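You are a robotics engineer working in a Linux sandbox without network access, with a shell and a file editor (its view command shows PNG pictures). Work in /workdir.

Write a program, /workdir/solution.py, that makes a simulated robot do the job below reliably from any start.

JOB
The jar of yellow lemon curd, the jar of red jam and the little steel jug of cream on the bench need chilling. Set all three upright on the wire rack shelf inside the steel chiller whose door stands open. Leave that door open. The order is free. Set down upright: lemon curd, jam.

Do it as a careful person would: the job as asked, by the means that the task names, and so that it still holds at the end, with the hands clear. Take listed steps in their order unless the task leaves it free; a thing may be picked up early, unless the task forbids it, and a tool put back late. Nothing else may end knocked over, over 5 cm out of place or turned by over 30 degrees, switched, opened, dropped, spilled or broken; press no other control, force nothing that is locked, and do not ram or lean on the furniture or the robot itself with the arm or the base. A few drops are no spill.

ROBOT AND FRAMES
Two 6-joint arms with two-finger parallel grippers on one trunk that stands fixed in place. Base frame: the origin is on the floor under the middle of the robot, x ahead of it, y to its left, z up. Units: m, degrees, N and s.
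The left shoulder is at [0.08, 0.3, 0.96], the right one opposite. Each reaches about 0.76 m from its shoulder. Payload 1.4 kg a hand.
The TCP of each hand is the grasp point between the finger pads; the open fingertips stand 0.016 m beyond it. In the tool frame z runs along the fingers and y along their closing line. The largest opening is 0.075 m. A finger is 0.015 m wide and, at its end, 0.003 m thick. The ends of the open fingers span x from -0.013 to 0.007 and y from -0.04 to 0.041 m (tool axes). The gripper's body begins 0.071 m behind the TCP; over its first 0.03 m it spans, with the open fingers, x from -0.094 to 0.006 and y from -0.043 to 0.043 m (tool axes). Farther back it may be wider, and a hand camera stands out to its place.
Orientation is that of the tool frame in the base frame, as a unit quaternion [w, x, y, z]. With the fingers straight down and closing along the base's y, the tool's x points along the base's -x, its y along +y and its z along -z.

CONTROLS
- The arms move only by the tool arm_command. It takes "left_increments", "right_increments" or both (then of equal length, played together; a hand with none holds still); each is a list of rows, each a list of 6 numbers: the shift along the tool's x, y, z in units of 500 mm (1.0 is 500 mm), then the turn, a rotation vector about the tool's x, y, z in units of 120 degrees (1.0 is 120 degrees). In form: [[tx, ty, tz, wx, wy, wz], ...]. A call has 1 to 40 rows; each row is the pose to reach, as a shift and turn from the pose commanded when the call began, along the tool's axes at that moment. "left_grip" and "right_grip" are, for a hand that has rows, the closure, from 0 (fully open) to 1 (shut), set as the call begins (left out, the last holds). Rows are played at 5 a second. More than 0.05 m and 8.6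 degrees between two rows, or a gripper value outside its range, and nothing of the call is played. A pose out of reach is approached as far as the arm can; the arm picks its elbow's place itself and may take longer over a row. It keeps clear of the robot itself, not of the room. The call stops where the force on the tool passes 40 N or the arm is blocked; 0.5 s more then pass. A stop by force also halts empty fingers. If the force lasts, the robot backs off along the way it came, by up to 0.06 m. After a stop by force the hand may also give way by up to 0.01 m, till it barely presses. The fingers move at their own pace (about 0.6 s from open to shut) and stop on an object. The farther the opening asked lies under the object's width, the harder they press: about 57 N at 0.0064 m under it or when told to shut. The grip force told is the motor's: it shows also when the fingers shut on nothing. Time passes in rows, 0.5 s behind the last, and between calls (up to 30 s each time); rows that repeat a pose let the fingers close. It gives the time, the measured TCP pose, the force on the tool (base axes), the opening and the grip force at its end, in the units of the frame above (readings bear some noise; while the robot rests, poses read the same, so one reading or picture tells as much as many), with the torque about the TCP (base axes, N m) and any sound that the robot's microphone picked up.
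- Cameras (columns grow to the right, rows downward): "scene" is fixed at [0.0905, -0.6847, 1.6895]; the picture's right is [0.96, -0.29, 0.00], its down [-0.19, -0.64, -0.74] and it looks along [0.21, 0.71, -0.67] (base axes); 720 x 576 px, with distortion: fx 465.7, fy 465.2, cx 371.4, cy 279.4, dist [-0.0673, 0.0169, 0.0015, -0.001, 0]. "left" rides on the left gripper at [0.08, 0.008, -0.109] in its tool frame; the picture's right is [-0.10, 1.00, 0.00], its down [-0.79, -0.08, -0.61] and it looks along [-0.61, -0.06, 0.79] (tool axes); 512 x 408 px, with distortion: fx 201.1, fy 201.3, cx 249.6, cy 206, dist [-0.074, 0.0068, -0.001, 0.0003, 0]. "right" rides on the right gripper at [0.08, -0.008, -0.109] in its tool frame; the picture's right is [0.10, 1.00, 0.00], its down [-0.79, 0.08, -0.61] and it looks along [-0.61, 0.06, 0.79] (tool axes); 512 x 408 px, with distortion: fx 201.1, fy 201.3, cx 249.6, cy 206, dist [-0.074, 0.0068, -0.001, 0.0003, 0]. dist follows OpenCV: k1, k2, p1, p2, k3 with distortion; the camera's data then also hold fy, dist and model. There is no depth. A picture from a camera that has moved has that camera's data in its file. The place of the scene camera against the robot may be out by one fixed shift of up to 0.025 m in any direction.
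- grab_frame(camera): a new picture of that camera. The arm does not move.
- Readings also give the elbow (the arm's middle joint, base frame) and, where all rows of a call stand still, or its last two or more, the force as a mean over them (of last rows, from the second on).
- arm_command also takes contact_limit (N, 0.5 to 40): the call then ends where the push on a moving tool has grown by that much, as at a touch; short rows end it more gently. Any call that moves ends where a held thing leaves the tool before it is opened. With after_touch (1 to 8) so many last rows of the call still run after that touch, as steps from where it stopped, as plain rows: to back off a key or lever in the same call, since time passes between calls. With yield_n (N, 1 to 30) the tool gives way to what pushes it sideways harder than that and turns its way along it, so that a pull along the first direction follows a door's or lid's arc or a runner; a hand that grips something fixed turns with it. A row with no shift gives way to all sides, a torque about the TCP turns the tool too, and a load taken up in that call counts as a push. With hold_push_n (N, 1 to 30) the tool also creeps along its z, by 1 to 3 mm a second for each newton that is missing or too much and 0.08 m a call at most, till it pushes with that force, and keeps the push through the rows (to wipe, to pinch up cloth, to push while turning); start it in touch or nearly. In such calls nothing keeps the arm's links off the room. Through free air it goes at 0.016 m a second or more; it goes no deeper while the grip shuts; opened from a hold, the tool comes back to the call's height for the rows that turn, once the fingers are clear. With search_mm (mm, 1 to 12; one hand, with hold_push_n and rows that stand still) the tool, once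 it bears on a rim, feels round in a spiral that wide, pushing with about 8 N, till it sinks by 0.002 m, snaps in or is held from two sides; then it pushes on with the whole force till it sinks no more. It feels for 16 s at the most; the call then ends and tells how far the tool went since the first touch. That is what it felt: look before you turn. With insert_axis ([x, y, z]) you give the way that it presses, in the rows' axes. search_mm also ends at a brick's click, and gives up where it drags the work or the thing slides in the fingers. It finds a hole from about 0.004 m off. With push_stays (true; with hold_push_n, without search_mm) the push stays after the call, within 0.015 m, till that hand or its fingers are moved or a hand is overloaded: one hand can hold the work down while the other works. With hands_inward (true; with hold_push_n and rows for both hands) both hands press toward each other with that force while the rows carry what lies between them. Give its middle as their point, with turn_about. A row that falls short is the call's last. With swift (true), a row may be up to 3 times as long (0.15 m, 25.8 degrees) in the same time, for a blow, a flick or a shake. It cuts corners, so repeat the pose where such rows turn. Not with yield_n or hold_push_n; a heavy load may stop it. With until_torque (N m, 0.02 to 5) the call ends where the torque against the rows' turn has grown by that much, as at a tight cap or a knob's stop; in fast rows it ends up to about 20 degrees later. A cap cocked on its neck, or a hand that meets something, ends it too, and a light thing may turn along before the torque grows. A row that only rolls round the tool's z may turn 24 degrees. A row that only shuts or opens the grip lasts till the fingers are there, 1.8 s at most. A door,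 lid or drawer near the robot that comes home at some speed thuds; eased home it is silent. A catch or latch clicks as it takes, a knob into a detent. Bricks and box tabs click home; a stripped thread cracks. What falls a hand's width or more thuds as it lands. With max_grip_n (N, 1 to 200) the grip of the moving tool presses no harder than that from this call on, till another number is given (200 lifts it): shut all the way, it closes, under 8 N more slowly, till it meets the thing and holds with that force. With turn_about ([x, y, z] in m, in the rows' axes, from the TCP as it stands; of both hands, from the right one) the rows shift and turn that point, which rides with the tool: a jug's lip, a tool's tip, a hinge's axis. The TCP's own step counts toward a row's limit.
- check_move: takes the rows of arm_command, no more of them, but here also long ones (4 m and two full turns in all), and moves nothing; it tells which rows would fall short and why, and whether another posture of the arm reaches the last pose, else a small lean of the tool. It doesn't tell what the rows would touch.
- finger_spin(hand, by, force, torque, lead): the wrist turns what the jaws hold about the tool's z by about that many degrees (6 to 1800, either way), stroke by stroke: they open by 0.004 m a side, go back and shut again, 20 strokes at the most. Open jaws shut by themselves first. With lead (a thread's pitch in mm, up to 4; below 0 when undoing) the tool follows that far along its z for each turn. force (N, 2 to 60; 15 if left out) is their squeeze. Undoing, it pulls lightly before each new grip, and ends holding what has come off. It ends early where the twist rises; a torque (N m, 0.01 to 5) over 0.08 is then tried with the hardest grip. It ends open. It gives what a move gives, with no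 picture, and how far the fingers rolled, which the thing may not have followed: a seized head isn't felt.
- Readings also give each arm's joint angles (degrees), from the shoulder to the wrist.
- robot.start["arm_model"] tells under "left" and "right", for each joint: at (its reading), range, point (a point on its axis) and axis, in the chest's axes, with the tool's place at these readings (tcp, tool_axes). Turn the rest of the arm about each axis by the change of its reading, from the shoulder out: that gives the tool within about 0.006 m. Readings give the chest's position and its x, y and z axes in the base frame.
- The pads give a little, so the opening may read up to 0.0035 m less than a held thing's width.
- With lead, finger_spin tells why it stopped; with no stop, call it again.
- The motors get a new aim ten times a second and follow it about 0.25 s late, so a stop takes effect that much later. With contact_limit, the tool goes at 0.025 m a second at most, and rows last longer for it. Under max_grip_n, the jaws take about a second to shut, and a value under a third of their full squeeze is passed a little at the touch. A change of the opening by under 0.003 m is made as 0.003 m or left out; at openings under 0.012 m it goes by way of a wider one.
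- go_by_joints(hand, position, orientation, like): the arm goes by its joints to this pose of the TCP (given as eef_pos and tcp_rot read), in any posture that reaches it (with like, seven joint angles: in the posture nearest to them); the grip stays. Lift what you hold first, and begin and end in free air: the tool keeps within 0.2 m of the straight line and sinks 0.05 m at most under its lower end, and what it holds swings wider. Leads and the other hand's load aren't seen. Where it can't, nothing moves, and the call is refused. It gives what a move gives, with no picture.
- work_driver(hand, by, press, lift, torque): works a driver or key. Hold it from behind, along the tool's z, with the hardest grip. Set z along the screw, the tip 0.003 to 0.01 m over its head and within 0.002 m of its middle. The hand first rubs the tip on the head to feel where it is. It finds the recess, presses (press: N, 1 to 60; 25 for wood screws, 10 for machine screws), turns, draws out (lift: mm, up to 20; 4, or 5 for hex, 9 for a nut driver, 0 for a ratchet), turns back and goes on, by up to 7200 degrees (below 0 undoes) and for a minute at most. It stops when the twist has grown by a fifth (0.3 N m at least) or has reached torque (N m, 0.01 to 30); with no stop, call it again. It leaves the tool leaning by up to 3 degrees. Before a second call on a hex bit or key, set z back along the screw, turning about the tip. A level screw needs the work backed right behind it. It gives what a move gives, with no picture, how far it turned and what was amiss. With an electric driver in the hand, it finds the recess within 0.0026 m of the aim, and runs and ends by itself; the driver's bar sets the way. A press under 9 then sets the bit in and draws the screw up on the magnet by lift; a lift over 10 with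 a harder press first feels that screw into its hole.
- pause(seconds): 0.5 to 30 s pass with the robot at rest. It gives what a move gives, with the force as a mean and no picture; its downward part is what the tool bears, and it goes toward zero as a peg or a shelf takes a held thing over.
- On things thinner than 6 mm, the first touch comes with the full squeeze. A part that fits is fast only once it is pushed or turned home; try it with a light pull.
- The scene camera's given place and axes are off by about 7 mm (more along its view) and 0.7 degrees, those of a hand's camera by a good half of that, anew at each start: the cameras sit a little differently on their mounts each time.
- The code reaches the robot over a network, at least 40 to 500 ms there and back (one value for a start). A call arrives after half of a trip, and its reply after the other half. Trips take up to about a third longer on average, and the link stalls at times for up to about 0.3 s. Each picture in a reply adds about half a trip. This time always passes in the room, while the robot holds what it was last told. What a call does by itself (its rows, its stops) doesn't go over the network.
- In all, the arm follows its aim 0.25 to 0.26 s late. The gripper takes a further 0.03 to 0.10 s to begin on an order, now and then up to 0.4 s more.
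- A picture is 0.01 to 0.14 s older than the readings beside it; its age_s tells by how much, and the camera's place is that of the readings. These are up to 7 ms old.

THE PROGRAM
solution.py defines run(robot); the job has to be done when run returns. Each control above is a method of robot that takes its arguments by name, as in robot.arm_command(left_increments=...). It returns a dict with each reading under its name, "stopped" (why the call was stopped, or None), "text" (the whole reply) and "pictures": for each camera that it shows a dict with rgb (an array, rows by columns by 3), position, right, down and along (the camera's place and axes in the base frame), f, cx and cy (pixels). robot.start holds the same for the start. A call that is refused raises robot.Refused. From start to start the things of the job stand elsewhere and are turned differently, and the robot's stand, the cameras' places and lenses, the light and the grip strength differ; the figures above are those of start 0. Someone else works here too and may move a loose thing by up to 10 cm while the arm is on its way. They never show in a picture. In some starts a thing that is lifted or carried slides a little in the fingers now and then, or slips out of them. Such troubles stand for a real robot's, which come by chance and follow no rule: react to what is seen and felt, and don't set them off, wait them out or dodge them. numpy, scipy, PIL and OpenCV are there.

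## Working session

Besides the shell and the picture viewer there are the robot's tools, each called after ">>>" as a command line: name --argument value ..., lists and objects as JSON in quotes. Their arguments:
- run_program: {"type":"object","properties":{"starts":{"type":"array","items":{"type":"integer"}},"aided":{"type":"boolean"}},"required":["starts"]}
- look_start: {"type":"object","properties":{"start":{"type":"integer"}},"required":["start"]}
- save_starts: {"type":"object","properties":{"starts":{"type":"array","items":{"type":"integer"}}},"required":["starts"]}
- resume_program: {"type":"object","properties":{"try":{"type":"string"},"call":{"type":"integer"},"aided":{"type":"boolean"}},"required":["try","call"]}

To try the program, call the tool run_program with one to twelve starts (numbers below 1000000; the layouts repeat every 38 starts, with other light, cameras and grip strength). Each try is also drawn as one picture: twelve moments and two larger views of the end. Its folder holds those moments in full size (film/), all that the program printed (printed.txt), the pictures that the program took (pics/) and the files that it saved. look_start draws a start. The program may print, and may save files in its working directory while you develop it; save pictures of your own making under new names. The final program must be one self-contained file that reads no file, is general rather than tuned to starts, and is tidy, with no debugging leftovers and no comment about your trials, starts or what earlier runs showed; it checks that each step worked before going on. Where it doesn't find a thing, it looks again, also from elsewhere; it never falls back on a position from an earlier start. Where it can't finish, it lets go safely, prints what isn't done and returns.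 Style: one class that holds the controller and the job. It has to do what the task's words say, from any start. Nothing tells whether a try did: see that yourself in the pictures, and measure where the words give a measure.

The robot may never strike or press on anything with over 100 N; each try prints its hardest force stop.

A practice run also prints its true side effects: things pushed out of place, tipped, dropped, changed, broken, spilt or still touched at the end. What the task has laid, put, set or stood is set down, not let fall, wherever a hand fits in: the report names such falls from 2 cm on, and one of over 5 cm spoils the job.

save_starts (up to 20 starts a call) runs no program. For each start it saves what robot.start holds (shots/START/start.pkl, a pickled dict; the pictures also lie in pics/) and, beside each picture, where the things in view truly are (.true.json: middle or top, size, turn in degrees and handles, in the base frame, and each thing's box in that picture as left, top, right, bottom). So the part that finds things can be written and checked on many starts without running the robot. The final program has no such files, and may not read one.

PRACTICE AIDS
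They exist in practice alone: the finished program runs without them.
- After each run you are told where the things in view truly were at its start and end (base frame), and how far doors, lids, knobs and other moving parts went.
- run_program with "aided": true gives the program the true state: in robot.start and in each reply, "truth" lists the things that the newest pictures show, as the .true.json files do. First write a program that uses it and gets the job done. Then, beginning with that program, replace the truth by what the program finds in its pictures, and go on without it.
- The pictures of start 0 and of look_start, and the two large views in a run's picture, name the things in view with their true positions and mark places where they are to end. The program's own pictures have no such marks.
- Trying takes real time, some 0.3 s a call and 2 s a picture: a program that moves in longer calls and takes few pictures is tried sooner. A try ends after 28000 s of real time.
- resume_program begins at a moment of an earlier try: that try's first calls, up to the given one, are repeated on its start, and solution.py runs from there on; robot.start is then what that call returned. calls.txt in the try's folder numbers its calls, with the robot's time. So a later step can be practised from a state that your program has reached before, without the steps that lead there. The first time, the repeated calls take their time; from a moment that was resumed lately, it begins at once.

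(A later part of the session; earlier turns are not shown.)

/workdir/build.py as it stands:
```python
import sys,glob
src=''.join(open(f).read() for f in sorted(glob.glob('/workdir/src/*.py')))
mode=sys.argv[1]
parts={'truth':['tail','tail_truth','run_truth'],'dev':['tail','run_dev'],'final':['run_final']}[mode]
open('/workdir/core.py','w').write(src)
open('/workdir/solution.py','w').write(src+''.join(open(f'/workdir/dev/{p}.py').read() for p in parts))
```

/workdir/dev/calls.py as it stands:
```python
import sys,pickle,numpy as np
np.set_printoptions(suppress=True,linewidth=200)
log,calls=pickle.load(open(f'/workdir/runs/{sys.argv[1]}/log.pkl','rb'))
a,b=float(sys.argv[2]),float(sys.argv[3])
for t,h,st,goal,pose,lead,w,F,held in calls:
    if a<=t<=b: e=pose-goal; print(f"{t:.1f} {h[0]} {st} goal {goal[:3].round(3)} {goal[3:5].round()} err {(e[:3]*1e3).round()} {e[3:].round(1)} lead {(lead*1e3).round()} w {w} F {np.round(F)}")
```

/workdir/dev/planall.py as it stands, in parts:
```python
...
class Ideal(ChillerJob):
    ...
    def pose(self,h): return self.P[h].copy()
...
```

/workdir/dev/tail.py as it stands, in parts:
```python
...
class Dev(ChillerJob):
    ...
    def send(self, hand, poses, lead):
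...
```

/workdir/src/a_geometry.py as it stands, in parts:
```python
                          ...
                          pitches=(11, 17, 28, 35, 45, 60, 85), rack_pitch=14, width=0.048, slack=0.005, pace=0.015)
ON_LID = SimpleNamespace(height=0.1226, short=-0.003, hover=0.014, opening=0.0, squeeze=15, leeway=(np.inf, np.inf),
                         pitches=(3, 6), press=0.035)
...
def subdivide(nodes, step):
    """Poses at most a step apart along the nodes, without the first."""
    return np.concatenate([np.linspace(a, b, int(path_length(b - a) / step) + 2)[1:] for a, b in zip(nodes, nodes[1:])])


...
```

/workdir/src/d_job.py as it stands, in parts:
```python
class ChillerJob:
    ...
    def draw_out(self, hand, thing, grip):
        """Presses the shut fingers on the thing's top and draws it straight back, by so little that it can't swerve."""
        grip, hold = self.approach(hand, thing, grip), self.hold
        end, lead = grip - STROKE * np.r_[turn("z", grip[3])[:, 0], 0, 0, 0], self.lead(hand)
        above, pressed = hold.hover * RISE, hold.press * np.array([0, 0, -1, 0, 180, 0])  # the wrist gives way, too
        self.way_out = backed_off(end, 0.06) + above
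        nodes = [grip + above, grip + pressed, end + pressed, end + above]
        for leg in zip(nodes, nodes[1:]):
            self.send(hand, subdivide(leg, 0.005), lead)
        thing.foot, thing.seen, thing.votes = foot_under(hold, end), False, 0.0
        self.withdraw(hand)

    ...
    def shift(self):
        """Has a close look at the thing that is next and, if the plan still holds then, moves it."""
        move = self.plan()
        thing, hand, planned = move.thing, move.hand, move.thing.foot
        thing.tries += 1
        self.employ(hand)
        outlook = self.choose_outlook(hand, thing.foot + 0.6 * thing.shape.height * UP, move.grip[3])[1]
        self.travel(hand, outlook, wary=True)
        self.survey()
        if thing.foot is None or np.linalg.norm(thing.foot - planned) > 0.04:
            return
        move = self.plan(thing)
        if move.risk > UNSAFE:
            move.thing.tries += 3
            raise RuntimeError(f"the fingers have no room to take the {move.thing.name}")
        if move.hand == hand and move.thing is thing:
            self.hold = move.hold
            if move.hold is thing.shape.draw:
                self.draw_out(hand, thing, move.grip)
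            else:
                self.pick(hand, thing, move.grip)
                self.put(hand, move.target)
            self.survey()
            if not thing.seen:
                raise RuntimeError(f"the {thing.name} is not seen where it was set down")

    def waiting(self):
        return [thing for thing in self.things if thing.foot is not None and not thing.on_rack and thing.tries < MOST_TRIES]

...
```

```bash
cd /workdir && python - <<'E'
from dev.sub import *
sub(D,'''        nodes = [grip + above, grip + pressed, end + pressed, end + above]
        for leg in zip(nodes, nodes[1:]):
            self.send(hand, subdivide(leg, 0.005), lead)
''','''        path, behind = subdivide([grip + above, grip + pressed, end + pressed, end + above], 0.005), np.zeros(6)
        for part in np.array_split(path, len(path) // 2):
            self.send(hand, part + behind, lead)
            behind[:2] = np.clip(behind + part[-1] - self.pose(hand), -0.03, 0.03)[:2]
''')
sub(A,"height=0.1226, short=-0.003","height=0.1226, short=0.002")
sub(D,"if thing.foot is None or np.linalg.norm(thing.foot - planned) > 0.04:","if not self.waiting() or thing.foot is None or np.linalg.norm(thing.foot - planned) > 0.04:")
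E
python build.py dev; python dev/calls.py 052_start109 246 268 | cut -c1-150 | grep draw_out;  python dev/calls.py 052_start120 246 340 | cut -c1-150 | grep draw_out; grep -n "handle" runs/052_start109/log.txt | cut -c1-80 | tail -22
```

```text
255.1 l draw_out goal [ 0.026 -0.282  0.945] [12. 27.] err [ 9. -1. 23.] [-0.2 -3.2 -1.3] lead [3. 0. 3.] w 0.0 F [-1. -0.  3.]
257.8 l draw_out goal [-0.013 -0.291  0.945] [12. 27.] err [18.  0. 23.] [ 0.1 -4.2 -2.3] lead [3. 0. 3.] w 0.0 F [ 5. -2.  3.]
260.3 l draw_out goal [-0.013 -0.291  0.981] [12. 23.] err [ 5.  1. -8.] [-0.1  0.6  0.1] lead [3. 0. 3.] w 0.0 F [ 4. -0. -3.]
260.1 l draw_out goal [ 0.029 -0.307  0.946] [-18.  27.] err [ 6. -4. 23.] [-0.  -3.5 -0.9] lead [2. 0. 2.] w 0.0 F [-3.  3.  3.]
262.6 l draw_out goal [-0.009 -0.294  0.946] [-18.  27.] err [15. -7. 23.] [ 0.1 -4.7 -2. ] lead [2. 0. 2.] w 0.0 F [ 6. -5.  4.]
265.0 l draw_out goal [-0.009 -0.294  0.982] [-18.  23.] err [ 3. -1. -9.] [-0.3  0.9  0.4] lead [2. 0. 2.] w 0.0 F [ 5. -5. -1.]
324.1 l draw_out goal [ 0.    -0.29   0.946] [ 6. 27.] err [ 5. -3. 22.] [ 0.5 -2.5 -1.9] lead [ 2. -1.  3.] w 0.0 F [-3.  3.  4.]
326.4 l draw_out goal [-0.039 -0.294  0.946] [ 6. 27.] err [17. -5. 22.] [ 1.6 -3.6 -3.9] lead [ 2. -1.  3.] w 0.0 F [ 6. -4.  5.]
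328.8 l draw_out goal [-0.039 -0.294  0.982] [ 6. 23.] err [  5.  -2. -11.] [ 0.3  0.7 -0. ] lead [ 2. -1.  3.] w 0.0 F [ 3. -2. -2.]
7:22 survey jug (2 4 0) handle -179 
14:38 survey jug (-1 3 0) handle 1 
33:108 survey jug (-4 2 0) handle -173 
40:121 survey jug (-1 1 0) handle -173 
59:206 survey jug (2 3 0) handle 115 
66:222 survey jug (2 2 0) handle 115 
71:241 close jug (-1 1 -0) handle 115 
73:244 close jug (-2 0 -0) handle 115 
75:247 close jug (-2 0 -0) handle 121 
82:270 survey jug (-4 -1 0) handle 60 
89:286 survey jug (-1 1 0) handle 60 
94:303 close jug (-2 0 -0) handle 60 
96:306 close jug (-2 1 -0) handle 60 
98:310 close jug (-2 -0 -0) handle 60 
105:334 survey jug (-3 -1 0) handle -6 
112:342 survey jug (-3 1 0) handle -6 
117:351 close jug (-8 0 -2) handle -6 
119:355 close jug (-5 -3 -1) handle -6 
121:359 close jug (-5 0 -1) handle -6 
```

>>> run_program --starts '[89,127,165,158,185,116,117,118,119,121,122,123]' --aided true

```text
start 89: the program ran to its end; ended at 1148 s after 709 calls; force stops 0; side effects: none; picture: runs/053_start89/film.png
truly, at the start (base frame, m): little milk jug middle [0.363, 0.048, 0.93], turned 37.0 degrees; lemon curd jar middle [0.36, 0.211, 0.957], turned -30.0 degrees; strawberry jam jar middle [0.489, -0.101, 0.957], turned 54.0 degrees; blast chiller door middle [0.146, 0.419, 1.105], turned to 90.0 degrees (shut 0.0, open 100.0); right dough roll middle [0.35, -0.302, 0.92], turned 90.0 degrees; dough prover door middle [0.448, -0.401, 1.106], turned to 0.0 degrees (shut 0.0, open 100.0); small dough roll tray middle [0.35, -0.252, 0.906], turned -90.0 degrees; left dough roll middle [0.35, -0.202, 0.92], turned 90.0 degrees; water jug middle [0.386, -0.747, 0.965], turned -130.0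 degrees; spare lids drawer middle [0.474, 0.18, 0.711], slid to 0.0 (shut 0.0, open 0.42); blast chiller switch middle [0.425, 0.02, 1.346], turned to 0.0 degrees (shut 0.0, open 24.0)
truly, at the end (base frame, m): little milk jug middle [0.515, 0.064, 1.09], turned -4.0 degrees; lemon curd jar middle [0.506, 0.314, 1.117], turned 0.0 degrees; strawberry jam jar middle [0.433, -0.098, 0.957], turned 60.0 degrees; blast chiller door middle [0.146, 0.419, 1.105], turned to 90.0 degrees (shut 0.0, open 100.0); right dough roll middle [0.35, -0.302, 0.92], turned 90.0 degrees; left dough roll middle [0.35, -0.202, 0.92], turned 90.0 degrees; small dough roll tray middle [0.35, -0.252, 0.906], turned -90.0 degrees; dough prover door middle [0.448, -0.401, 1.106], turned to 0.0 degrees (shut 0.0, open 100.0); blast chiller switch middle [0.425, 0.02, 1.346], turned to 0.0 degrees (shut 0.0, open 24.0); prover water dish middle [0.54, -0.49, 0.968], turned 90.0 degrees; mint leaves drawer middle [0.078, 0.389, 1.462], slid to 0.0 (shut 0.0, open 0.115)
truly, parts that move: blast chiller door turns from 0 (shut) to 100 (open) degrees: 90 at the start, 90 to 90 on the way, 90 at the end; dough prover door turns from 0 (shut) to 100 (open) degrees: 0 at the start, 0 to 0 on the way, 0 at the end; spare lids drawer slides from 0 (shut) to 420 (open) mm: 0 at the start, 0 to 0 on the way, 0 at the end; blast chiller switch turns from 0 (shut) to 24 (open) degrees: 0 at the start, 0 to 0 on the way, 0 at the end; mint leaves drawer slides from 0 (shut) to 115 (open) mm: 0 at the start, 0 to 0 on the way, 0 at the end
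164 TEXT pick 2 (right hand): the held thing left the tool; (-75 -146 967) []
Trouble: the jug slipped out of the fingers.
281 PLAN jam l 1.22 DRAW(61 -287) h6 p3 
299 close jam (8 0 4)  
303 close jam (11 2 4)  
338 MOVED strawberry jam jar (-5 0 0) tilt 0 survey
354 PLAN jam l 0.96 DRAW(52 -289) h6 p3 
414 MOVED strawberry jam jar (-11 1 0) tilt 0 survey
428 PLAN jam l 0.86 DRAW(43 -289) h0 p3 
484 MOVED strawberry jam jar (-8 1 0) tilt 0 survey
501 PLAN jam l 0.78 DRAW(34 -289) h0 p3 
558 MOVED strawberry jam jar (-32 1 0) tilt 0 survey
583 PLAN jam r 0.68 DRAW(4 -288) h0 p6 
672 PLAN jam l 0.76 DRAW(7 -286) h0 p6 
755 PLAN jam r 0.68 DRAW(7 -286) h0 p6 
825 PLAN jam r 0.67 DRAW(7 -286) h0 p6 
909 PLAN jam l 0.77 DRAW(7 -286) h0 p6 
994 PLAN jam r 0.66 DRAW(7 -286) h0 p6 
1066 PLAN jam r 0.65 DRAW(7 -286) h0 p6 
Not done: the jam has not been seen to stand on the rack.
1146 END cpu 223

start 127: the program ran to its end; ended at 1659 s after 847 calls; force stops 0; side effects: little jug tipped; spilled 39 ml or g; little jug was dropped, not set down; something was spilt; picture: runs/053_start127/film.png
truly, at the start (base frame, m): little milk jug middle [0.363, 0.048, 0.93], turned 37.0 degrees; blast chiller shelf top [0.6, 0.19, 1.06], turned 90.0 degrees; lemon curd jar middle [0.36, 0.211, 0.957], turned -30.0 degrees; strawberry jam jar middle [0.489, -0.101, 0.957], turned 54.0 degrees; blast chiller door middle [0.146, 0.419, 1.105], turned to 90.0 degrees (shut 0.0, open 100.0); right dough roll middle [0.35, -0.302, 0.92], turned 90.0 degrees; dough prover door middle [0.448, -0.401, 1.106], turned to 0.0 degrees (shut 0.0, open 100.0); small dough roll tray middle [0.35, -0.252, 0.906], turned -90.0 degrees; left dough roll middle [0.35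, -0.202, 0.92], turned 90.0 degrees; prover water dish middle [0.54, -0.49, 0.968], turned 90.0 degrees; water jug middle [0.386, -0.747, 0.965], turned -130.0 degrees; spare lids drawer middle [0.474, 0.18, 0.711], slid to 0.0 (shut 0.0, open 0.42); blast chiller switch middle [0.425, 0.02, 1.346], turned to 0.0 degrees (shut 0.0, open 24.0)
truly, at the end (base frame, m): little milk jug middle [0.397, -0.122, 0.92], turned -36.0 degrees; blast chiller shelf top [0.6, 0.19, 1.06], turned 90.0 degrees; lemon curd jar middle [0.508, 0.315, 1.117], turned -12.0 degrees; strawberry jam jar middle [0.466, -0.102, 0.957], turned 54.0 degrees; blast chiller door middle [0.146, 0.419, 1.105], turned to 90.0 degrees (shut 0.0, open 100.0); right dough roll middle [0.35, -0.303, 0.92], turned 90.0 degrees; left dough roll middle [0.35, -0.203, 0.92], turned 90.0 degrees; small dough roll tray middle [0.35, -0.253, 0.906], turned -90.0 degrees; dough prover door middle [0.448, -0.401, 1.106], turned to 0.0 degrees (shut 0.0, open 100.0); blast chiller switch middle [0.425, 0.02, 1.346], turned to 0.0 degrees (shut 0.0, open 24.0); prover water dish middle [0.54, -0.49, 0.968], turned 90.0 degrees; mint leaves drawer middle [0.078, 0.389, 1.462], slid to 0.0 (shut 0.0, open 0.115); spare lids drawer middle [0.474, 0.18, 0.711], slid to 0.0 (shut 0.0, open 0.42)
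truly, parts that move: blast chiller door turns from 0 (shut) to 100 (open) degrees: 90 at the start, 90 to 90 on the way, 90 at the end; dough prover door turns from 0 (shut) to 100 (open) degrees: 0 at the start, 0 to 0 on the way, 0 at the end; spare lids drawer slides from 0 (shut) to 420 (open) mm: 0 at the start, 0 to 0 on the way, 0 at the end; blast chiller switch turns from 0 (shut) to 24 (open) degrees: 0 at the start, 0 to 0 on the way, 0 at the end; mint leaves drawer slides from 0 (shut) to 115 (open) mm: 0 at the start, 0 to 0 on the way, 0 at the end; silver pearls drawer slides from 0 (shut) to 115 (open) mm: 0 at the start, 0 to 0 on the way, 0 at the end; choc hearts drawer slides from 0 (shut) to 115 (open) mm: 0 at the start, 0 to 0 on the way, 0 at the end; dough prover switch turns from 0 (shut) to 24 (open) degrees: 0 at the start, 0 to 0 on the way, 0 at the end
1 tilt 95
728 PLAN jam r 0.89 DRAW(52 -289) h6 p3 
790 MOVED strawberry jam jar (-16 -1 0) tilt 0 survey
790 survey jam LOST
790 survey jug (107 -585 10) handle -174 tilt 96
Trouble: the jam is not seen where it was set down.
811 survey jam LOST
811 survey jug (107 -583 10) handle -174 tilt 96
833 survey jug (107 -584 10) handle -174 tilt 96
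860 survey jug (110 -591 10) handle -174 tilt 96
860 PLAN jam r 0.68 DRAW(31 -292) h0 p6 
924 survey jam LOST
924 survey jug (110 -592 10) handle -174 tilt 96
Trouble: the jam is not seen where it was set down.
944 survey jam LOST
944 survey jug (110 -590 10) handle -174 tilt 96
964 survey jug (104 -579 10) handle -174 tilt 96
981 survey jug (107 -586 10) handle -174 tilt 96
981 PLAN jam r 0.71 DRAW(34 -289) h6 p6 
1013 survey jug (110 -590 10) handle -174 tilt 96
1013 PLAN jam r 0.71 DRAW(37 -293) h0 p6 
1041 close jam (9 1 4)  
1076 survey jam LOST
1076 survey jug (110 -591 10) handle -174 tilt 96
Trouble: the jam is not seen where it was set down.
1096 survey jam LOST
1096 survey jug (107 -583 10) handle -174 tilt 96
1121 survey jug (104 -578 10) handle -174 tilt 96
1138 survey jug (110 -591 10) handle -174 tilt 96
1138 PLAN jam l 0.76 DRAW(37 -292) h0 p6 
1201 survey jug (107 -583 10) handle -174 tilt 96
1231 survey jug (107 -584 10) handle -174 tilt 96
1231 PLAN jam r 0.71 DRAW(37 -292) h0 p6 
1292 survey jam LOST
1292 survey jug (101 -573 10) handle -174 tilt 96
Trouble: the jam is not seen where it was set down.
1313 survey jam LOST
1313 survey jug (107 -586 10) handle -174 tilt 96
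1336 survey jug (107 -584 10) handle -174 tilt 96
1353 survey jug (107 -585 10) handle -174 tilt 96
1353 PLAN jam l 0.72 DRAW(37 -292) h0 p6 
1418 survey jam LOST
1418 survey jug (107 -583 10) handle -174 tilt 96
Trouble: the jam is not seen where it was set down.
1439 survey jam LOST
1439 survey jug (110 -590 10) handle -174 tilt 96
1456 survey jug (104 -579 10) handle -174 tilt 96
1472 survey jug (107 -586 10) handle -174 tilt 96
1472 PLAN jug r 1.14 DRAW(82 -890) h6 p21 
1514 survey jug (107 -586 10) handle -174 tilt 96
1514 PLAN jug r 1.16 DRAW(82 -890) h6 p21 
Trouble: something is in the way of the right arm.
1544 MOVED water jug (15 16 0) tilt 0 survey
1544 survey jug LOST
1573 survey jug LOST
1595 survey jug LOST
1608 survey jug LOST
1624 survey jug LOST
1643 survey jug LOST
1657 survey jug LOST
Not done: the jam has not been seen to stand on the rack.
Not done: the jug has not been seen to stand on the rack.
1657 END cpu 462

start 165: the program ran to its end; ended at 937 s after 641 calls; force stops 0; side effects: none; picture: runs/053_start165/film.png
truly, at the start (base frame, m): little milk jug middle [0.363, 0.048, 0.93], turned 37.0 degrees; lemon curd jar middle [0.36, 0.211, 0.957], turned -30.0 degrees; strawberry jam jar middle [0.489, -0.101, 0.957], turned 54.0 degrees; blast chiller door middle [0.146, 0.419, 1.105], turned to 90.0 degrees (shut 0.0, open 100.0); right dough roll middle [0.35, -0.302, 0.92], turned 90.0 degrees; dough prover door middle [0.448, -0.401, 1.106], turned to 0.0 degrees (shut 0.0, open 100.0); small dough roll tray middle [0.35, -0.252, 0.906], turned -90.0 degrees; left dough roll middle [0.35, -0.202, 0.92], turned 90.0 degrees; prover water dish middle [0.54, -0.49, 0.968], turned 90.0 degrees; water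 jug middle [0.386, -0.747, 0.965], turned -130.0 degrees; spare lids drawer middle [0.474, 0.18, 0.711], slid to 0.0 (shut 0.0, open 0.42); blast chiller switch middle [0.425, 0.02, 1.346], turned to 0.0 degrees (shut 0.0, open 24.0)
truly, at the end (base frame, m): little milk jug middle [0.507, 0.064, 1.09], turned -5.0 degrees; blast chiller shelf top [0.6, 0.19, 1.06], turned 90.0 degrees; lemon curd jar middle [0.507, 0.315, 1.117], turned -3.0 degrees; strawberry jam jar middle [0.454, -0.098, 0.957], turned 39.0 degrees; blast chiller door middle [0.146, 0.419, 1.105], turned to 90.0 degrees (shut 0.0, open 100.0); right dough roll middle [0.35, -0.302, 0.92], turned 90.0 degrees; left dough roll middle [0.35, -0.202, 0.92], turned 90.0 degrees; small dough roll tray middle [0.35, -0.252, 0.906], turned -90.0 degrees; dough prover door middle [0.448, -0.401, 1.106], turned to 0.0 degrees (shut 0.0, open 100.0); prover water dish middle [0.54, -0.49, 0.968], turned 90.0 degrees; blast chiller switch middle [0.425, 0.02, 1.346], turned to 0.0 degrees (shut 0.0, open 24.0); mint leaves drawer middle [0.078, 0.389, 1.462], slid to 0.0 (shut 0.0, open 0.115)
truly, parts that move: blast chiller door turns from 0 (shut) to 100 (open) degrees: 90 at the start, 90 to 90 on the way, 90 at the end; dough prover door turns from 0 (shut) to 100 (open) degrees: 0 at the start, 0 to 0 on the way, 0 at the end; spare lids drawer slides from 0 (shut) to 420 (open) mm: 0 at the start, 0 to 0 on the way, 0 at the end; blast chiller switch turns from 0 (shut) to 24 (open) degrees: 0 at the start, 0 to 0 on the way, 0 at the end; mint leaves drawer slides from 0 (shut) to 115 (open) mm: 0 at the start, 0 to 0 on the way, 0 at the end
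22 survey jam LOST
189 survey jam LOST
223 PLAN jam l 1.02 DRAW(55 -292) h0 p3 
273 MOVED strawberry jam jar (-35 3 0) tilt 0 survey
296 PLAN jam r 0.70 DRAW(25 -293) h0 p6 
360 PLAN jam r 0.68 DRAW(22 -292) h0 p6 
421 PLAN jam r 0.67 DRAW(25 -292) h0 p6 
486 PLAN jam r 0.69 DRAW(22 -292) h0 p6 
550 PLAN jam r 0.68 DRAW(22 -292) h0 p6 
613 PLAN jam r 0.68 DRAW(25 -292) h0 p6 
677 PLAN jam r 0.69 DRAW(22 -292) h0 p6 
736 PLAN jam r 0.68 DRAW(25 -292) h0 p6 
797 PLAN jam r 0.68 DRAW(22 -289) h0 p6 
860 PLAN jam r 0.69 DRAW(22 -289) h0 p6 
Not done: the jam has not been seen to stand on the rack.
935 END cpu 240

start 158: the program ran to its end; ended at 525 s after 359 calls; force stops 0; side effects: none; picture: runs/053_start158/film.png
truly, at the start (base frame, m): little milk jug middle [0.495, -0.054, 0.93], turned 99.0 degrees; lemon curd jar middle [0.413, 0.072, 0.957], turned 135.0 degrees; strawberry jam jar middle [0.417, -0.227, 0.957], turned 165.0 degrees; left dough roll middle [0.4, -0.362, 0.92], turned 90.0 degrees; small dough roll tray middle [0.4, -0.412, 0.906], turned -90.0 degrees; right dough roll middle [0.4, -0.462, 0.92], turned 90.0 degrees; spare lids drawer middle [0.524, 0.23, 0.711], slid to 0.0 (shut 0.0, open 0.42); blast chiller door middle [0.196, 0.469, 1.105], turned to 90.0 degrees (shut 0.0, open 100.0); dough prover door middle [0.498, -0.351, 1.106], turned to 0.0 degrees (shut 0.0, open 100.0); prover water dish middle [0.59, -0.44, 0.968], turned 90.0 degrees; water jug middle [0.436, -0.697, 0.965], turned -130.0 degrees; bulk cupboard left door middle [0.378, -0.308, 0.501], turned to 0.0 degrees (shut 0.0, open 100.0)
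truly, at the end (base frame, m): little milk jug middle [0.562, 0.37, 1.09], turned 30.0 degrees; lemon curd jar middle [0.553, 0.237, 1.117], turned 134.0 degrees; strawberry jam jar middle [0.559, 0.114, 1.117], turned -159.0 degrees; blast chiller door middle [0.196, 0.469, 1.105], turned to 90.0 degrees (shut 0.0, open 100.0); left dough roll middle [0.4, -0.362, 0.92], turned 90.0 degrees; dough prover door middle [0.498, -0.351, 1.106], turned to 0.0 degrees (shut 0.0, open 100.0); small dough roll tray middle [0.4, -0.412, 0.906], turned -90.0 degrees; right dough roll middle [0.4, -0.462, 0.92], turned 90.0 degrees; blast chiller switch middle [0.475, 0.07, 1.346], turned to 0.0 degrees (shut 0.0, open 24.0); prover water dish middle [0.59, -0.44, 0.968], turned 90.0 degrees; mint leaves drawer middle [0.128, 0.439, 1.462], slid to 0.0 (shut 0.0, open 0.115); dough prover switch middle [0.505, -0.51, 1.346], turned to 0.0 degrees (shut 0.0, open 24.0)
truly, parts that move: spare lids drawer slides from 0 (shut) to 420 (open) mm: 0 at the start, 0 to 0 on the way, 0 at the end; blast chiller door turns from 0 (shut) to 100 (open) degrees: 90 at the start, 90 to 90 on the way, 90 at the end; dough prover door turns from 0 (shut) to 100 (open) degrees: 0 at the start, 0 to 0 on the way, 0 at the end; bulk cupboard left door turns from 0 (shut) to 100 (open) degrees: 0 at the start, 0 to 0 on the way, 0 at the end; blast chiller switch turns from 0 (shut) to 24 (open) degrees: 0 at the start, 0 to 0 on the way, 0 at the end; mint leaves drawer slides from 0 (shut) to 115 (open) mm: 0 at the start, 0 to 0 on the way, 0 at the end; dough prover switch turns from 0 (shut) to 24 (open) degrees: 0 at the start, 0 to 0 on the way, 0 at the end
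219 PLAN jug l 1.52 DRAW(30 -310) h-18 p23 
273 MOVED little milk jug (-40 18 0) tilt 0 survey
286 PLAN jug l 0.68 DRAW(-5 -284) h6 p23 
341 MOVED little milk jug (-44 2 0) tilt 0 survey
364 PLAN jug r 0.31 (-67 -284) h66 p45 -> RELAY (-280) h6
424 MOVED little milk jug (1 1 -35) tilt 0 survey
523 END cpu 109

start 185: the program ran to its end; ended at 340 s after 260 calls; force stops 0; side effects: none; picture: runs/053_start185/film.png
truly, at the start (base frame, m): little milk jug middle [0.602, 0.156, 0.93], turned 11.0 degrees; blast chiller shelf top [0.75, 0.44, 1.06], turned 90.0 degrees; lemon curd jar middle [0.513, 0.253, 0.957], turned 63.0 degrees; strawberry jam jar middle [0.515, -0.001, 0.957], turned 9.0 degrees; right dough roll middle [0.5, -0.258, 0.92], turned 90.0 degrees; small dough roll tray middle [0.5, -0.208, 0.906], turned -90.0 degrees; left dough roll middle [0.5, -0.158, 0.92], turned 90.0 degrees; water jug middle [0.536, -0.497, 0.965], turned -130.0 degrees; spare lids drawer middle [0.624, 0.43, 0.711], slid to 0.0 (shut 0.0, open 0.42); prover water dish middle [0.69, -0.24, 0.968], turned 90.0 degrees; dough prover door middle [0.598, -0.151, 1.106], turned to 0.0 degrees (shut 0.0, open 100.0); blast chiller door middle [0.296, 0.669, 1.105], turned to 90.0 degrees (shut 0.0, open 100.0)
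truly, at the end (base frame, m): little milk jug middle [0.667, 0.316, 1.09], turned 6.0 degrees; lemon curd jar middle [0.651, 0.441, 1.117], turned 64.0 degrees; strawberry jam jar middle [0.649, 0.566, 1.117], turned 9.0 degrees; right dough roll middle [0.5, -0.258, 0.92], turned 90.0 degrees; small dough roll tray middle [0.5, -0.208, 0.906], turned -90.0 degrees; left dough roll middle [0.5, -0.158, 0.92], turned 90.0 degrees; dough prover door middle [0.598, -0.151, 1.106], turned to 0.0 degrees (shut 0.0, open 100.0); water jug middle [0.536, -0.497, 0.965], turned -130.0 degrees; blast chiller door middle [0.296, 0.669, 1.105], turned to 90.0 degrees (shut 0.0, open 100.0); blast chiller switch middle [0.575, 0.27, 1.346], turned to 0.0 degrees (shut 0.0, open 24.0)
truly, parts that move: spare lids drawer slides from 0 (shut) to 420 (open) mm: 0 at the start, 0 to 0 on the way, 0 at the end; dough prover door turns from 0 (shut) to 100 (open) degrees: 0 at the start, 0 to 0 on the way, 0 at the end; blast chiller door turns from 0 (shut) to 100 (open) degrees: 90 at the start, 90 to 90 on the way, 90 at the end; blast chiller switch turns from 0 (shut) to 24 (open) degrees: 0 at the start, 0 to 0 on the way, 0 at the end; mint leaves drawer slides from 0 (shut) to 115 (open) mm: 0 at the start, 0 to 0 on the way, 0 at the end
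206 PLAN jug l 1.38 DRAW(31 -281) h12 p23 
227 close jug (-0 1 -1) handle 115 
229 close jug (-2 -0 -0) handle 115 
232 close jug (0 -1 -0) handle 115 
259 MOVED little milk jug (-45 -6 0) tilt 0 survey
338 END cpu 77

start 116: the program ran to its end; ended at 354 s after 244 calls; force stops 0; side effects: none; picture: runs/053_start116/film.png
truly, at the start (base frame, m): little milk jug middle [0.449, -0.078, 0.93], turned -12.0 degrees; blast chiller shelf top [0.7, 0.19, 1.06], turned 90.0 degrees; lemon curd jar middle [0.474, 0.06, 0.957], turned -39.0 degrees; strawberry jam jar middle [0.467, -0.179, 0.957], turned 87.0 degrees; left dough roll middle [0.45, -0.295, 0.92], turned 90.0 degrees; small dough roll tray middle [0.45, -0.345, 0.906], turned -90.0 degrees; right dough roll middle [0.45, -0.395, 0.92], turned 90.0 degrees; blast chiller door middle [0.246, 0.419, 1.105], turned to 90.0 degrees (shut 0.0, open 100.0); spare lids drawer middle [0.574, 0.18, 0.711], slid to 0.0 (shut 0.0, open 0.42); dough prover door middle [0.548, -0.401, 1.106], turned to 0.0 degrees (shut 0.0, open 100.0); prover water dish middle [0.64, -0.49, 0.968], turned 90.0 degrees; bulk cupboard left door middle [0.428, -0.358, 0.501], turned to 0.0 degrees (shut 0.0, open 100.0)
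truly, at the end (base frame, m): little milk jug middle [0.613, 0.059, 1.09], turned -12.0 degrees; blast chiller shelf top [0.7, 0.19, 1.06], turned 90.0 degrees; lemon curd jar middle [0.604, 0.187, 1.117], turned -52.0 degrees; strawberry jam jar middle [0.602, 0.315, 1.117], turned 99.0 degrees; blast chiller door middle [0.246, 0.419, 1.105], turned to 90.0 degrees (shut 0.0, open 100.0); left dough roll middle [0.45, -0.295, 0.92], turned 90.0 degrees; small dough roll tray middle [0.45, -0.345, 0.906], turned -90.0 degrees; right dough roll middle [0.45, -0.395, 0.92], turned 90.0 degrees; dough prover door middle [0.548, -0.401, 1.106], turned to 0.0 degrees (shut 0.0, open 100.0); mint leaves drawer middle [0.178, 0.389, 1.462], slid to 0.0 (shut 0.0, open 0.115); blast chiller switch middle [0.525, 0.02, 1.346], turned to 0.0 degrees (shut 0.0, open 24.0)
truly, parts that move: blast chiller door turns from 0 (shut) to 100 (open) degrees: 90 at the start, 90 to 90 on the way, 90 at the end; spare lids drawer slides from 0 (shut) to 420 (open) mm: 0 at the start, 0 to 0 on the way, 0 at the end; dough prover door turns from 0 (shut) to 100 (open) degrees: 0 at the start, 0 to 0 on the way, 0 at the end; bulk cupboard left door turns from 0 (shut) to 100 (open) degrees: 0 at the start, 0 to 0 on the way, 0 at the end; mint leaves drawer slides from 0 (shut) to 115 (open) mm: 0 at the start, 0 to 0 on the way, 0 at the end; blast chiller switch turns from 0 (shut) to 24 (open) degrees: 0 at the start, 0 to 0 on the way, 0 at the end; silver pearls drawer slides from 0 (shut) to 115 (open) mm: 0 at the start, 0 to 0 on the way, 0 at the end
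57 MOVED lemon curd jar (-14 -61 0) tilt 0 approach
57 close lemon curd (13 61 1)  
Trouble: the lemon curd is no longer where it was.
352 END cpu 71

start 117: the program ran to its end; ended at 243 s after 218 calls; force stops 0; side effects: none; picture: runs/053_start117/film.png
truly, at the start (base frame, m): little milk jug middle [0.483, 0.0, 0.93], turned -17.0 degrees; blast chiller shelf top [0.75, 0.34, 1.06], turned 90.0 degrees; lemon curd jar middle [0.502, 0.183, 0.957], turned -21.0 degrees; strawberry jam jar middle [0.543, -0.113, 0.957], turned 164.0 degrees; small dough roll tray middle [0.5, -0.275, 0.906], turned -90.0 degrees; right dough roll middle [0.5, -0.325, 0.92], turned 90.0 degrees; left dough roll middle [0.5, -0.225, 0.92], turned 90.0 degrees; spare lids drawer middle [0.624, 0.33, 0.711], slid to 0.0 (shut 0.0, open 0.42); dough prover door middle [0.598, -0.251, 1.106], turned to 0.0 degrees (shut 0.0, open 100.0); prover water dish middle [0.69, -0.34, 0.968], turned 90.0 degrees; water jug middle [0.536, -0.597, 0.965], turned -130.0 degrees; bulk cupboard left door middle [0.478, -0.208, 0.501], turned to 0.0 degrees (shut 0.0, open 100.0)
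truly, at the end (base frame, m): little milk jug middle [0.661, 0.337, 1.09], turned -17.0 degrees; blast chiller shelf top [0.75, 0.34, 1.06], turned 90.0 degrees; lemon curd jar middle [0.652, 0.468, 1.117], turned -21.0 degrees; strawberry jam jar middle [0.662, 0.212, 1.117], turned 164.0 degrees; blast chiller door middle [0.296, 0.569, 1.105], turned to 90.0 degrees (shut 0.0, open 100.0); left dough roll middle [0.5, -0.225, 0.92], turned 90.0 degrees; right dough roll middle [0.5, -0.325, 0.92], turned 90.0 degrees; small dough roll tray middle [0.5, -0.275, 0.906], turned -90.0 degrees; dough prover door middle [0.598, -0.251, 1.106], turned to 0.0 degrees (shut 0.0, open 100.0)
truly, parts that move: spare lids drawer slides from 0 (shut) to 420 (open) mm: 0 at the start, 0 to 0 on the way, 0 at the end; dough prover door turns from 0 (shut) to 100 (open) degrees: 0 at the start, 0 to 0 on the way, 0 at the end; bulk cupboard left door turns from 0 (shut) to 100 (open) degrees: 0 at the start, 0 to 0 on the way, 0 at the end; blast chiller switch turns from 0 (shut) to 24 (open) degrees: 0 at the start, 0 to 0 on the way, 0 at the end; blast chiller door turns from 0 (shut) to 100 (open) degrees: 90 at the start, 90 to 90 on the way, 90 at the end; mint leaves drawer slides from 0 (shut) to 115 (open) mm: 0 at the start, 0 to 0 on the way, 0 at the end; dough prover switch turns from 0 (shut) to 24 (open) degrees: 0 at the start, 0 to 0 on the way, 0 at the end
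242 END cpu 56

start 118: the program ran to its end; ended at 326 s after 224 calls; force stops 0; side effects: none; picture: runs/053_start118/film.png
truly, at the start (base frame, m): little milk jug middle [0.352, 0.096, 0.93], turned -178.0 degrees; lemon curd jar middle [0.365, 0.223, 0.957], turned 59.0 degrees; strawberry jam jar middle [0.363, -0.052, 0.957], turned -164.0 degrees; blast chiller door middle [0.146, 0.419, 1.105], turned to 90.0 degrees (shut 0.0, open 100.0); dough prover door middle [0.448, -0.401, 1.106], turned to 0.0 degrees (shut 0.0, open 100.0); right dough roll middle [0.35, -0.268, 0.92], turned 90.0 degrees; small dough roll tray middle [0.35, -0.218, 0.906], turned -90.0 degrees; prover water dish middle [0.54, -0.49, 0.968], turned 90.0 degrees; water jug middle [0.386, -0.747, 0.965], turned -130.0 degrees; left dough roll middle [0.35, -0.168, 0.92], turned 90.0 degrees; spare lids drawer middle [0.474, 0.18, 0.711], slid to 0.0 (shut 0.0, open 0.42); blast chiller switch middle [0.425, 0.02, 1.346], turned to 0.0 degrees (shut 0.0, open 24.0)
truly, at the end (base frame, m): little milk jug middle [0.493, 0.069, 1.09], turned 154.0 degrees; lemon curd jar middle [0.509, 0.318, 1.117], turned 82.0 degrees; strawberry jam jar middle [0.502, 0.191, 1.117], turned -159.0 degrees; right dough roll middle [0.35, -0.268, 0.92], turned 90.0 degrees; blast chiller door middle [0.146, 0.419, 1.105], turned to 90.0 degrees (shut 0.0, open 100.0); small dough roll tray middle [0.35, -0.218, 0.906], turned -90.0 degrees; left dough roll middle [0.35, -0.168, 0.92], turned 90.0 degrees; dough prover door middle [0.448, -0.401, 1.106], turned to 0.0 degrees (shut 0.0, open 100.0); prover water dish middle [0.54, -0.49, 0.968], turned 90.0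 degrees; blast chiller switch middle [0.425, 0.02, 1.346], turned to 0.0 degrees (shut 0.0, open 24.0); mint leaves drawer middle [0.078, 0.389, 1.462], slid to 0.0 (shut 0.0, open 0.115)
truly, parts that move: blast chiller door turns from 0 (shut) to 100 (open) degrees: 90 at the start, 90 to 90 on the way, 90 at the end; dough prover door turns from 0 (shut) to 100 (open) degrees: 0 at the start, 0 to 0 on the way, 0 at the end; spare lids drawer slides from 0 (shut) to 420 (open) mm: 0 at the start, 0 to 0 on the way, 0 at the end; blast chiller switch turns from 0 (shut) to 24 (open) degrees: 0 at the start, 0 to 0 on the way, 0 at the end; mint leaves drawer slides from 0 (shut) to 115 (open) mm: 0 at the start, 0 to 0 on the way, 0 at the end; silver pearls drawer slides from 0 (shut) to 115 (open) mm: 0 at the start, 0 to 0 on the way, 0 at the end
324 END cpu 57

start 119: the program ran to its end; ended at 411 s after 311 calls; force stops 0; side effects: spilled 5 ml or g; something was spilt; picture: runs/053_start119/film.png
truly, at the start (base frame, m): little milk jug middle [0.351, 0.058, 0.93], turned -89.0 degrees; blast chiller shelf top [0.6, 0.19, 1.06], turned 90.0 degrees; lemon curd jar middle [0.368, 0.216, 0.957], turned 115.0 degrees; strawberry jam jar middle [0.364, -0.062, 0.957], turned -2.0 degrees; blast chiller door middle [0.146, 0.419, 1.105], turned to 90.0 degrees (shut 0.0, open 100.0); dough prover door middle [0.448, -0.401, 1.106], turned to 0.0 degrees (shut 0.0, open 100.0); right dough roll middle [0.35, -0.283, 0.92], turned 90.0 degrees; small dough roll tray middle [0.35, -0.233, 0.906], turned -90.0 degrees; prover water dish middle [0.54, -0.49, 0.968], turned 90.0 degrees; left dough roll middle [0.35, -0.183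, 0.92], turned 90.0 degrees; water jug middle [0.386, -0.747, 0.965], turned -130.0 degrees; spare lids drawer middle [0.474, 0.18, 0.711], slid to 0.0 (shut 0.0, open 0.42); blast chiller switch middle [0.425, 0.02, 1.346], turned to 0.0 degrees (shut 0.0, open 24.0)
truly, at the end (base frame, m): little milk jug middle [0.506, 0.058, 1.09], turned -50.0 degrees; lemon curd jar middle [0.505, 0.315, 1.117], turned 145.0 degrees; strawberry jam jar middle [0.507, 0.189, 1.117], turned 6.0 degrees; blast chiller door middle [0.146, 0.424, 1.105], turned to 91.2 degrees (shut 0.0, open 100.0); right dough roll middle [0.35, -0.283, 0.92], turned 90.0 degrees; left dough roll middle [0.35, -0.183, 0.92], turned 90.0 degrees; small dough roll tray middle [0.35, -0.233, 0.906], turned -90.0 degrees; dough prover door middle [0.448, -0.401, 1.106], turned to 0.0 degrees (shut 0.0, open 100.0); blast chiller switch middle [0.425, 0.02, 1.346], turned to 0.0 degrees (shut 0.0, open 24.0); prover water dish middle [0.54, -0.49, 0.968], turned 90.0 degrees; mint leaves drawer middle [0.078, 0.389, 1.462], slid to 0.0 (shut 0.0, open 0.115)
truly, parts that move: blast chiller door turns from 0 (shut) to 100 (open) degrees: 90 at the start, 90 to 91.2 on the way, 91.2 at the end; dough prover door turns from 0 (shut) to 100 (open) degrees: 0 at the start, 0 to 0 on the way, 0 at the end; spare lids drawer slides from 0 (shut) to 420 (open) mm: 0 at the start, 0 to 0 on the way, 0 at the end; blast chiller switch turns from 0 (shut) to 24 (open) degrees: 0 at the start, 0 to 0 on the way, 0 at the end; mint leaves drawer slides from 0 (shut) to 115 (open) mm: 0 at the start, 0 to 0 on the way, 0 at the end
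160 MOVED blast chiller door (0 5 0) tilt None put
203 PLAN jug l 0.36 (-79 -120) h-66 p45 -> RELAY (-121) h30
241 sag jug (8) ('(-1 2 6)', 3)
261 MOVED little milk jug (5 5 -26) tilt 0 survey
314 TEXT put 4 (right hand): the held thing left the tool; (-80 -90 981) []
Trouble: the jug slipped out of the fingers.
321 MOVED little milk jug (-3 -49 0) tilt 0 survey
409 END cpu 87

start 121: the program ran to its end; ended at 240 s after 206 calls; force stops 0; side effects: none; picture: runs/053_start121/film.png
truly, at the start (base frame, m): little milk jug middle [0.518, 0.098, 0.93], turned -113.0 degrees; lemon curd jar middle [0.539, 0.218, 0.957], turned -72.0 degrees; strawberry jam jar middle [0.527, -0.034, 0.957], turned 0.0 degrees; small dough roll tray middle [0.5, -0.2, 0.906], turned -90.0 degrees; left dough roll middle [0.5, -0.15, 0.92], turned 90.0 degrees; spare lids drawer middle [0.624, 0.33, 0.711], slid to 0.0 (shut 0.0, open 0.42); blast chiller door middle [0.296, 0.569, 1.105], turned to 90.0 degrees (shut 0.0, open 100.0); dough prover door middle [0.598, -0.251, 1.106], turned to 0.0 degrees (shut 0.0, open 100.0); water jug middle [0.536, -0.597, 0.965], turned -130.0 degrees; prover water dish middle [0.69, -0.34, 0.968], turned 90.0 degrees; bulk cupboard left door middle [0.478, -0.208, 0.501], turned to 0.0 degrees (shut 0.0, open 100.0)
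truly, at the end (base frame, m): little milk jug middle [0.647, 0.211, 1.09], turned -152.0 degrees; lemon curd jar middle [0.655, 0.343, 1.117], turned -79.0 degrees; strawberry jam jar middle [0.653, 0.466, 1.117], turned 2.0 degrees; blast chiller door middle [0.296, 0.569, 1.105], turned to 90.0 degrees (shut 0.0, open 100.0); right dough roll middle [0.5, -0.25, 0.92], turned 90.0 degrees; small dough roll tray middle [0.5, -0.2, 0.906], turned -90.0 degrees; left dough roll middle [0.5, -0.15, 0.92], turned 90.0 degrees; dough prover door middle [0.598, -0.251, 1.106], turned to 0.0 degrees (shut 0.0, open 100.0); blast chiller switch middle [0.575, 0.17, 1.346], turned to 0.0 degrees (shut 0.0, open 24.0)
truly, parts that move: spare lids drawer slides from 0 (shut) to 420 (open) mm: 0 at the start, 0 to 0 on the way, 0 at the end; blast chiller door turns from 0 (shut) to 100 (open) degrees: 90 at the start, 90 to 90 on the way, 90 at the end; dough prover door turns from 0 (shut) to 100 (open) degrees: 0 at the start, 0 to 0 on the way, 0 at the end; bulk cupboard left door turns from 0 (shut) to 100 (open) degrees: 0 at the start, 0 to 0 on the way, 0 at the end; blast chiller switch turns from 0 (shut) to 24 (open) degrees: 0 at the start, 0 to 0 on the way, 0 at the end; mint leaves drawer slides from 0 (shut) to 115 (open) mm: 0 at the start, 0 to 0 on the way, 0 at the end
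238 END cpu 55

start 122: the program ran to its end; ended at 305 s after 224 calls; force stops 0; side effects: none; picture: runs/053_start122/film.png
truly, at the start (base frame, m): little milk jug middle [0.346, 0.01, 0.93], turned 103.0 degrees; lemon curd jar middle [0.346, 0.146, 0.957], turned 83.0 degrees; strawberry jam jar middle [0.35, -0.099, 0.957], turned -151.0 degrees; blast chiller door middle [0.146, 0.419, 1.105], turned to 90.0 degrees (shut 0.0, open 100.0); right dough roll middle [0.35, -0.315, 0.92], turned 90.0 degrees; dough prover door middle [0.448, -0.401, 1.106], turned to 0.0 degrees (shut 0.0, open 100.0); small dough roll tray middle [0.35, -0.265, 0.906], turned -90.0 degrees; left dough roll middle [0.35, -0.215, 0.92], turned 90.0 degrees; prover water dish middle [0.54, -0.49, 0.968], turned 90.0 degrees; water jug middle [0.386, -0.747, 0.965], turned -130.0 degrees; spare lids drawer middle [0.474, 0.18, 0.711], slid to 0.0 (shut 0.0, open 0.42); dough prover switch middle [0.455, -0.56, 1.346], turned to 0.0 degrees (shut 0.0, open 24.0); blast chiller switch middle [0.425, 0.02, 1.346], turned to 0.0 degrees (shut 0.0, open 24.0)
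truly, at the end (base frame, m): little milk jug middle [0.508, 0.075, 1.09], turned 51.0 degrees; lemon curd jar middle [0.505, 0.319, 1.117], turned 132.0 degrees; strawberry jam jar middle [0.508, 0.194, 1.117], turned -136.0 degrees; right dough roll middle [0.35, -0.315, 0.92], turned 90.0 degrees; left dough roll middle [0.35, -0.215, 0.92], turned 90.0 degrees; small dough roll tray middle [0.35, -0.265, 0.906], turned -90.0 degrees; blast chiller door middle [0.146, 0.419, 1.105], turned to 90.0 degrees (shut 0.0, open 100.0); dough prover door middle [0.448, -0.401, 1.106], turned to 0.0 degrees (shut 0.0, open 100.0); blast chiller switch middle [0.425, 0.02, 1.346], turned to 0.0 degrees (shut 0.0, open 24.0); prover water dish middle [0.54, -0.49, 0.968], turned 90.0 degrees; dough prover switch middle [0.455, -0.56, 1.346], turned to 0.0 degrees (shut 0.0, open 24.0); mint leaves drawer middle [0.078, 0.389, 1.462], slid to 0.0 (shut 0.0, open 0.115); spare lids drawer middle [0.474, 0.18, 0.711], slid to 0.0 (shut 0.0, open 0.42)
truly, parts that move: blast chiller door turns from 0 (shut) to 100 (open) degrees: 90 at the start, 90 to 90 on the way, 90 at the end; dough prover door turns from 0 (shut) to 100 (open) degrees: 0 at the start, 0 to 0 on the way, 0 at the end; spare lids drawer slides from 0 (shut) to 420 (open) mm: 0 at the start, 0 to 0 on the way, 0 at the end; dough prover switch turns from 0 (shut) to 24 (open) degrees: 0 at the start, 0 to 0 on the way, 0 at the end; blast chiller switch turns from 0 (shut) to 24 (open) degrees: 0 at the start, 0 to 0 on the way, 0 at the end; mint leaves drawer slides from 0 (shut) to 115 (open) mm: 0 at the start, 0 to 0 on the way, 0 at the end; silver pearls drawer slides from 0 (shut) to 115 (open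) mm: 0 at the start, 0 to 0 on the way, 0 at the end
303 END cpu 59

start 123: the program ran to its end; ended at 255 s after 216 calls; force stops 0; side effects: none; picture: runs/053_start123/film.png
truly, at the start (base frame, m): little milk jug middle [0.454, 0.147, 0.93], turned -136.0 degrees; lemon curd jar middle [0.487, 0.255, 0.957], turned 18.0 degrees; strawberry jam jar middle [0.478, 0.032, 0.957], turned 16.0 degrees; right dough roll middle [0.45, -0.215, 0.92], turned 90.0 degrees; small dough roll tray middle [0.45, -0.165, 0.906], turned -90.0 degrees; left dough roll middle [0.45, -0.115, 0.92], turned 90.0 degrees; blast chiller door middle [0.246, 0.469, 1.105], turned to 90.0 degrees (shut 0.0, open 100.0); spare lids drawer middle [0.574, 0.23, 0.711], slid to 0.0 (shut 0.0, open 0.42); dough prover door middle [0.548, -0.351, 1.106], turned to 0.0 degrees (shut 0.0, open 100.0); prover water dish middle [0.64, -0.44, 0.968], turned 90.0 degrees; bulk cupboard left door middle [0.428, -0.308, 0.501], turned to 0.0 degrees (shut 0.0, open 100.0); water jug middle [0.486, -0.697, 0.965], turned -130.0 degrees
truly, at the end (base frame, m): little milk jug middle [0.594, 0.234, 1.09], turned -164.0 degrees; lemon curd jar middle [0.607, 0.366, 1.117], turned 16.0 degrees; strawberry jam jar middle [0.607, 0.112, 1.117], turned 15.0 degrees; blast chiller door middle [0.246, 0.469, 1.105], turned to 90.0 degrees (shut 0.0, open 100.0); right dough roll middle [0.45, -0.215, 0.92], turned 90.0 degrees; small dough roll tray middle [0.45, -0.165, 0.906], turned -90.0 degrees; left dough roll middle [0.45, -0.115, 0.92], turned 90.0 degrees; dough prover door middle [0.548, -0.351, 1.106], turned to 0.0 degrees (shut 0.0, open 100.0);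 mint leaves drawer middle [0.178, 0.439, 1.462], slid to 0.0 (shut 0.0, open 0.115); blast chiller switch middle [0.525, 0.07, 1.346], turned to 0.0 degrees (shut 0.0, open 24.0)
truly, parts that move: blast chiller door turns from 0 (shut) to 100 (open) degrees: 90 at the start, 90 to 90 on the way, 90 at the end; spare lids drawer slides from 0 (shut) to 420 (open) mm: 0 at the start, 0 to 0 on the way, 0 at the end; dough prover door turns from 0 (shut) to 100 (open) degrees: 0 at the start, 0 to 0 on the way, 0 at the end; bulk cupboard left door turns from 0 (shut) to 100 (open) degrees: 0 at the start, 0 to 0 on the way, 0 at the end; mint leaves drawer slides from 0 (shut) to 115 (open) mm: 0 at the start, 0 to 0 on the way, 0 at the end; blast chiller switch turns from 0 (shut) to 24 (open) degrees: 0 at the start, 0 to 0 on the way, 0 at the end
110 MOVED lemon curd jar (-19 24 0) tilt 0 approach
110 close lemon curd (17 -24 1)  
Trouble: the lemon curd is no longer where it was.
254 END cpu 67
```

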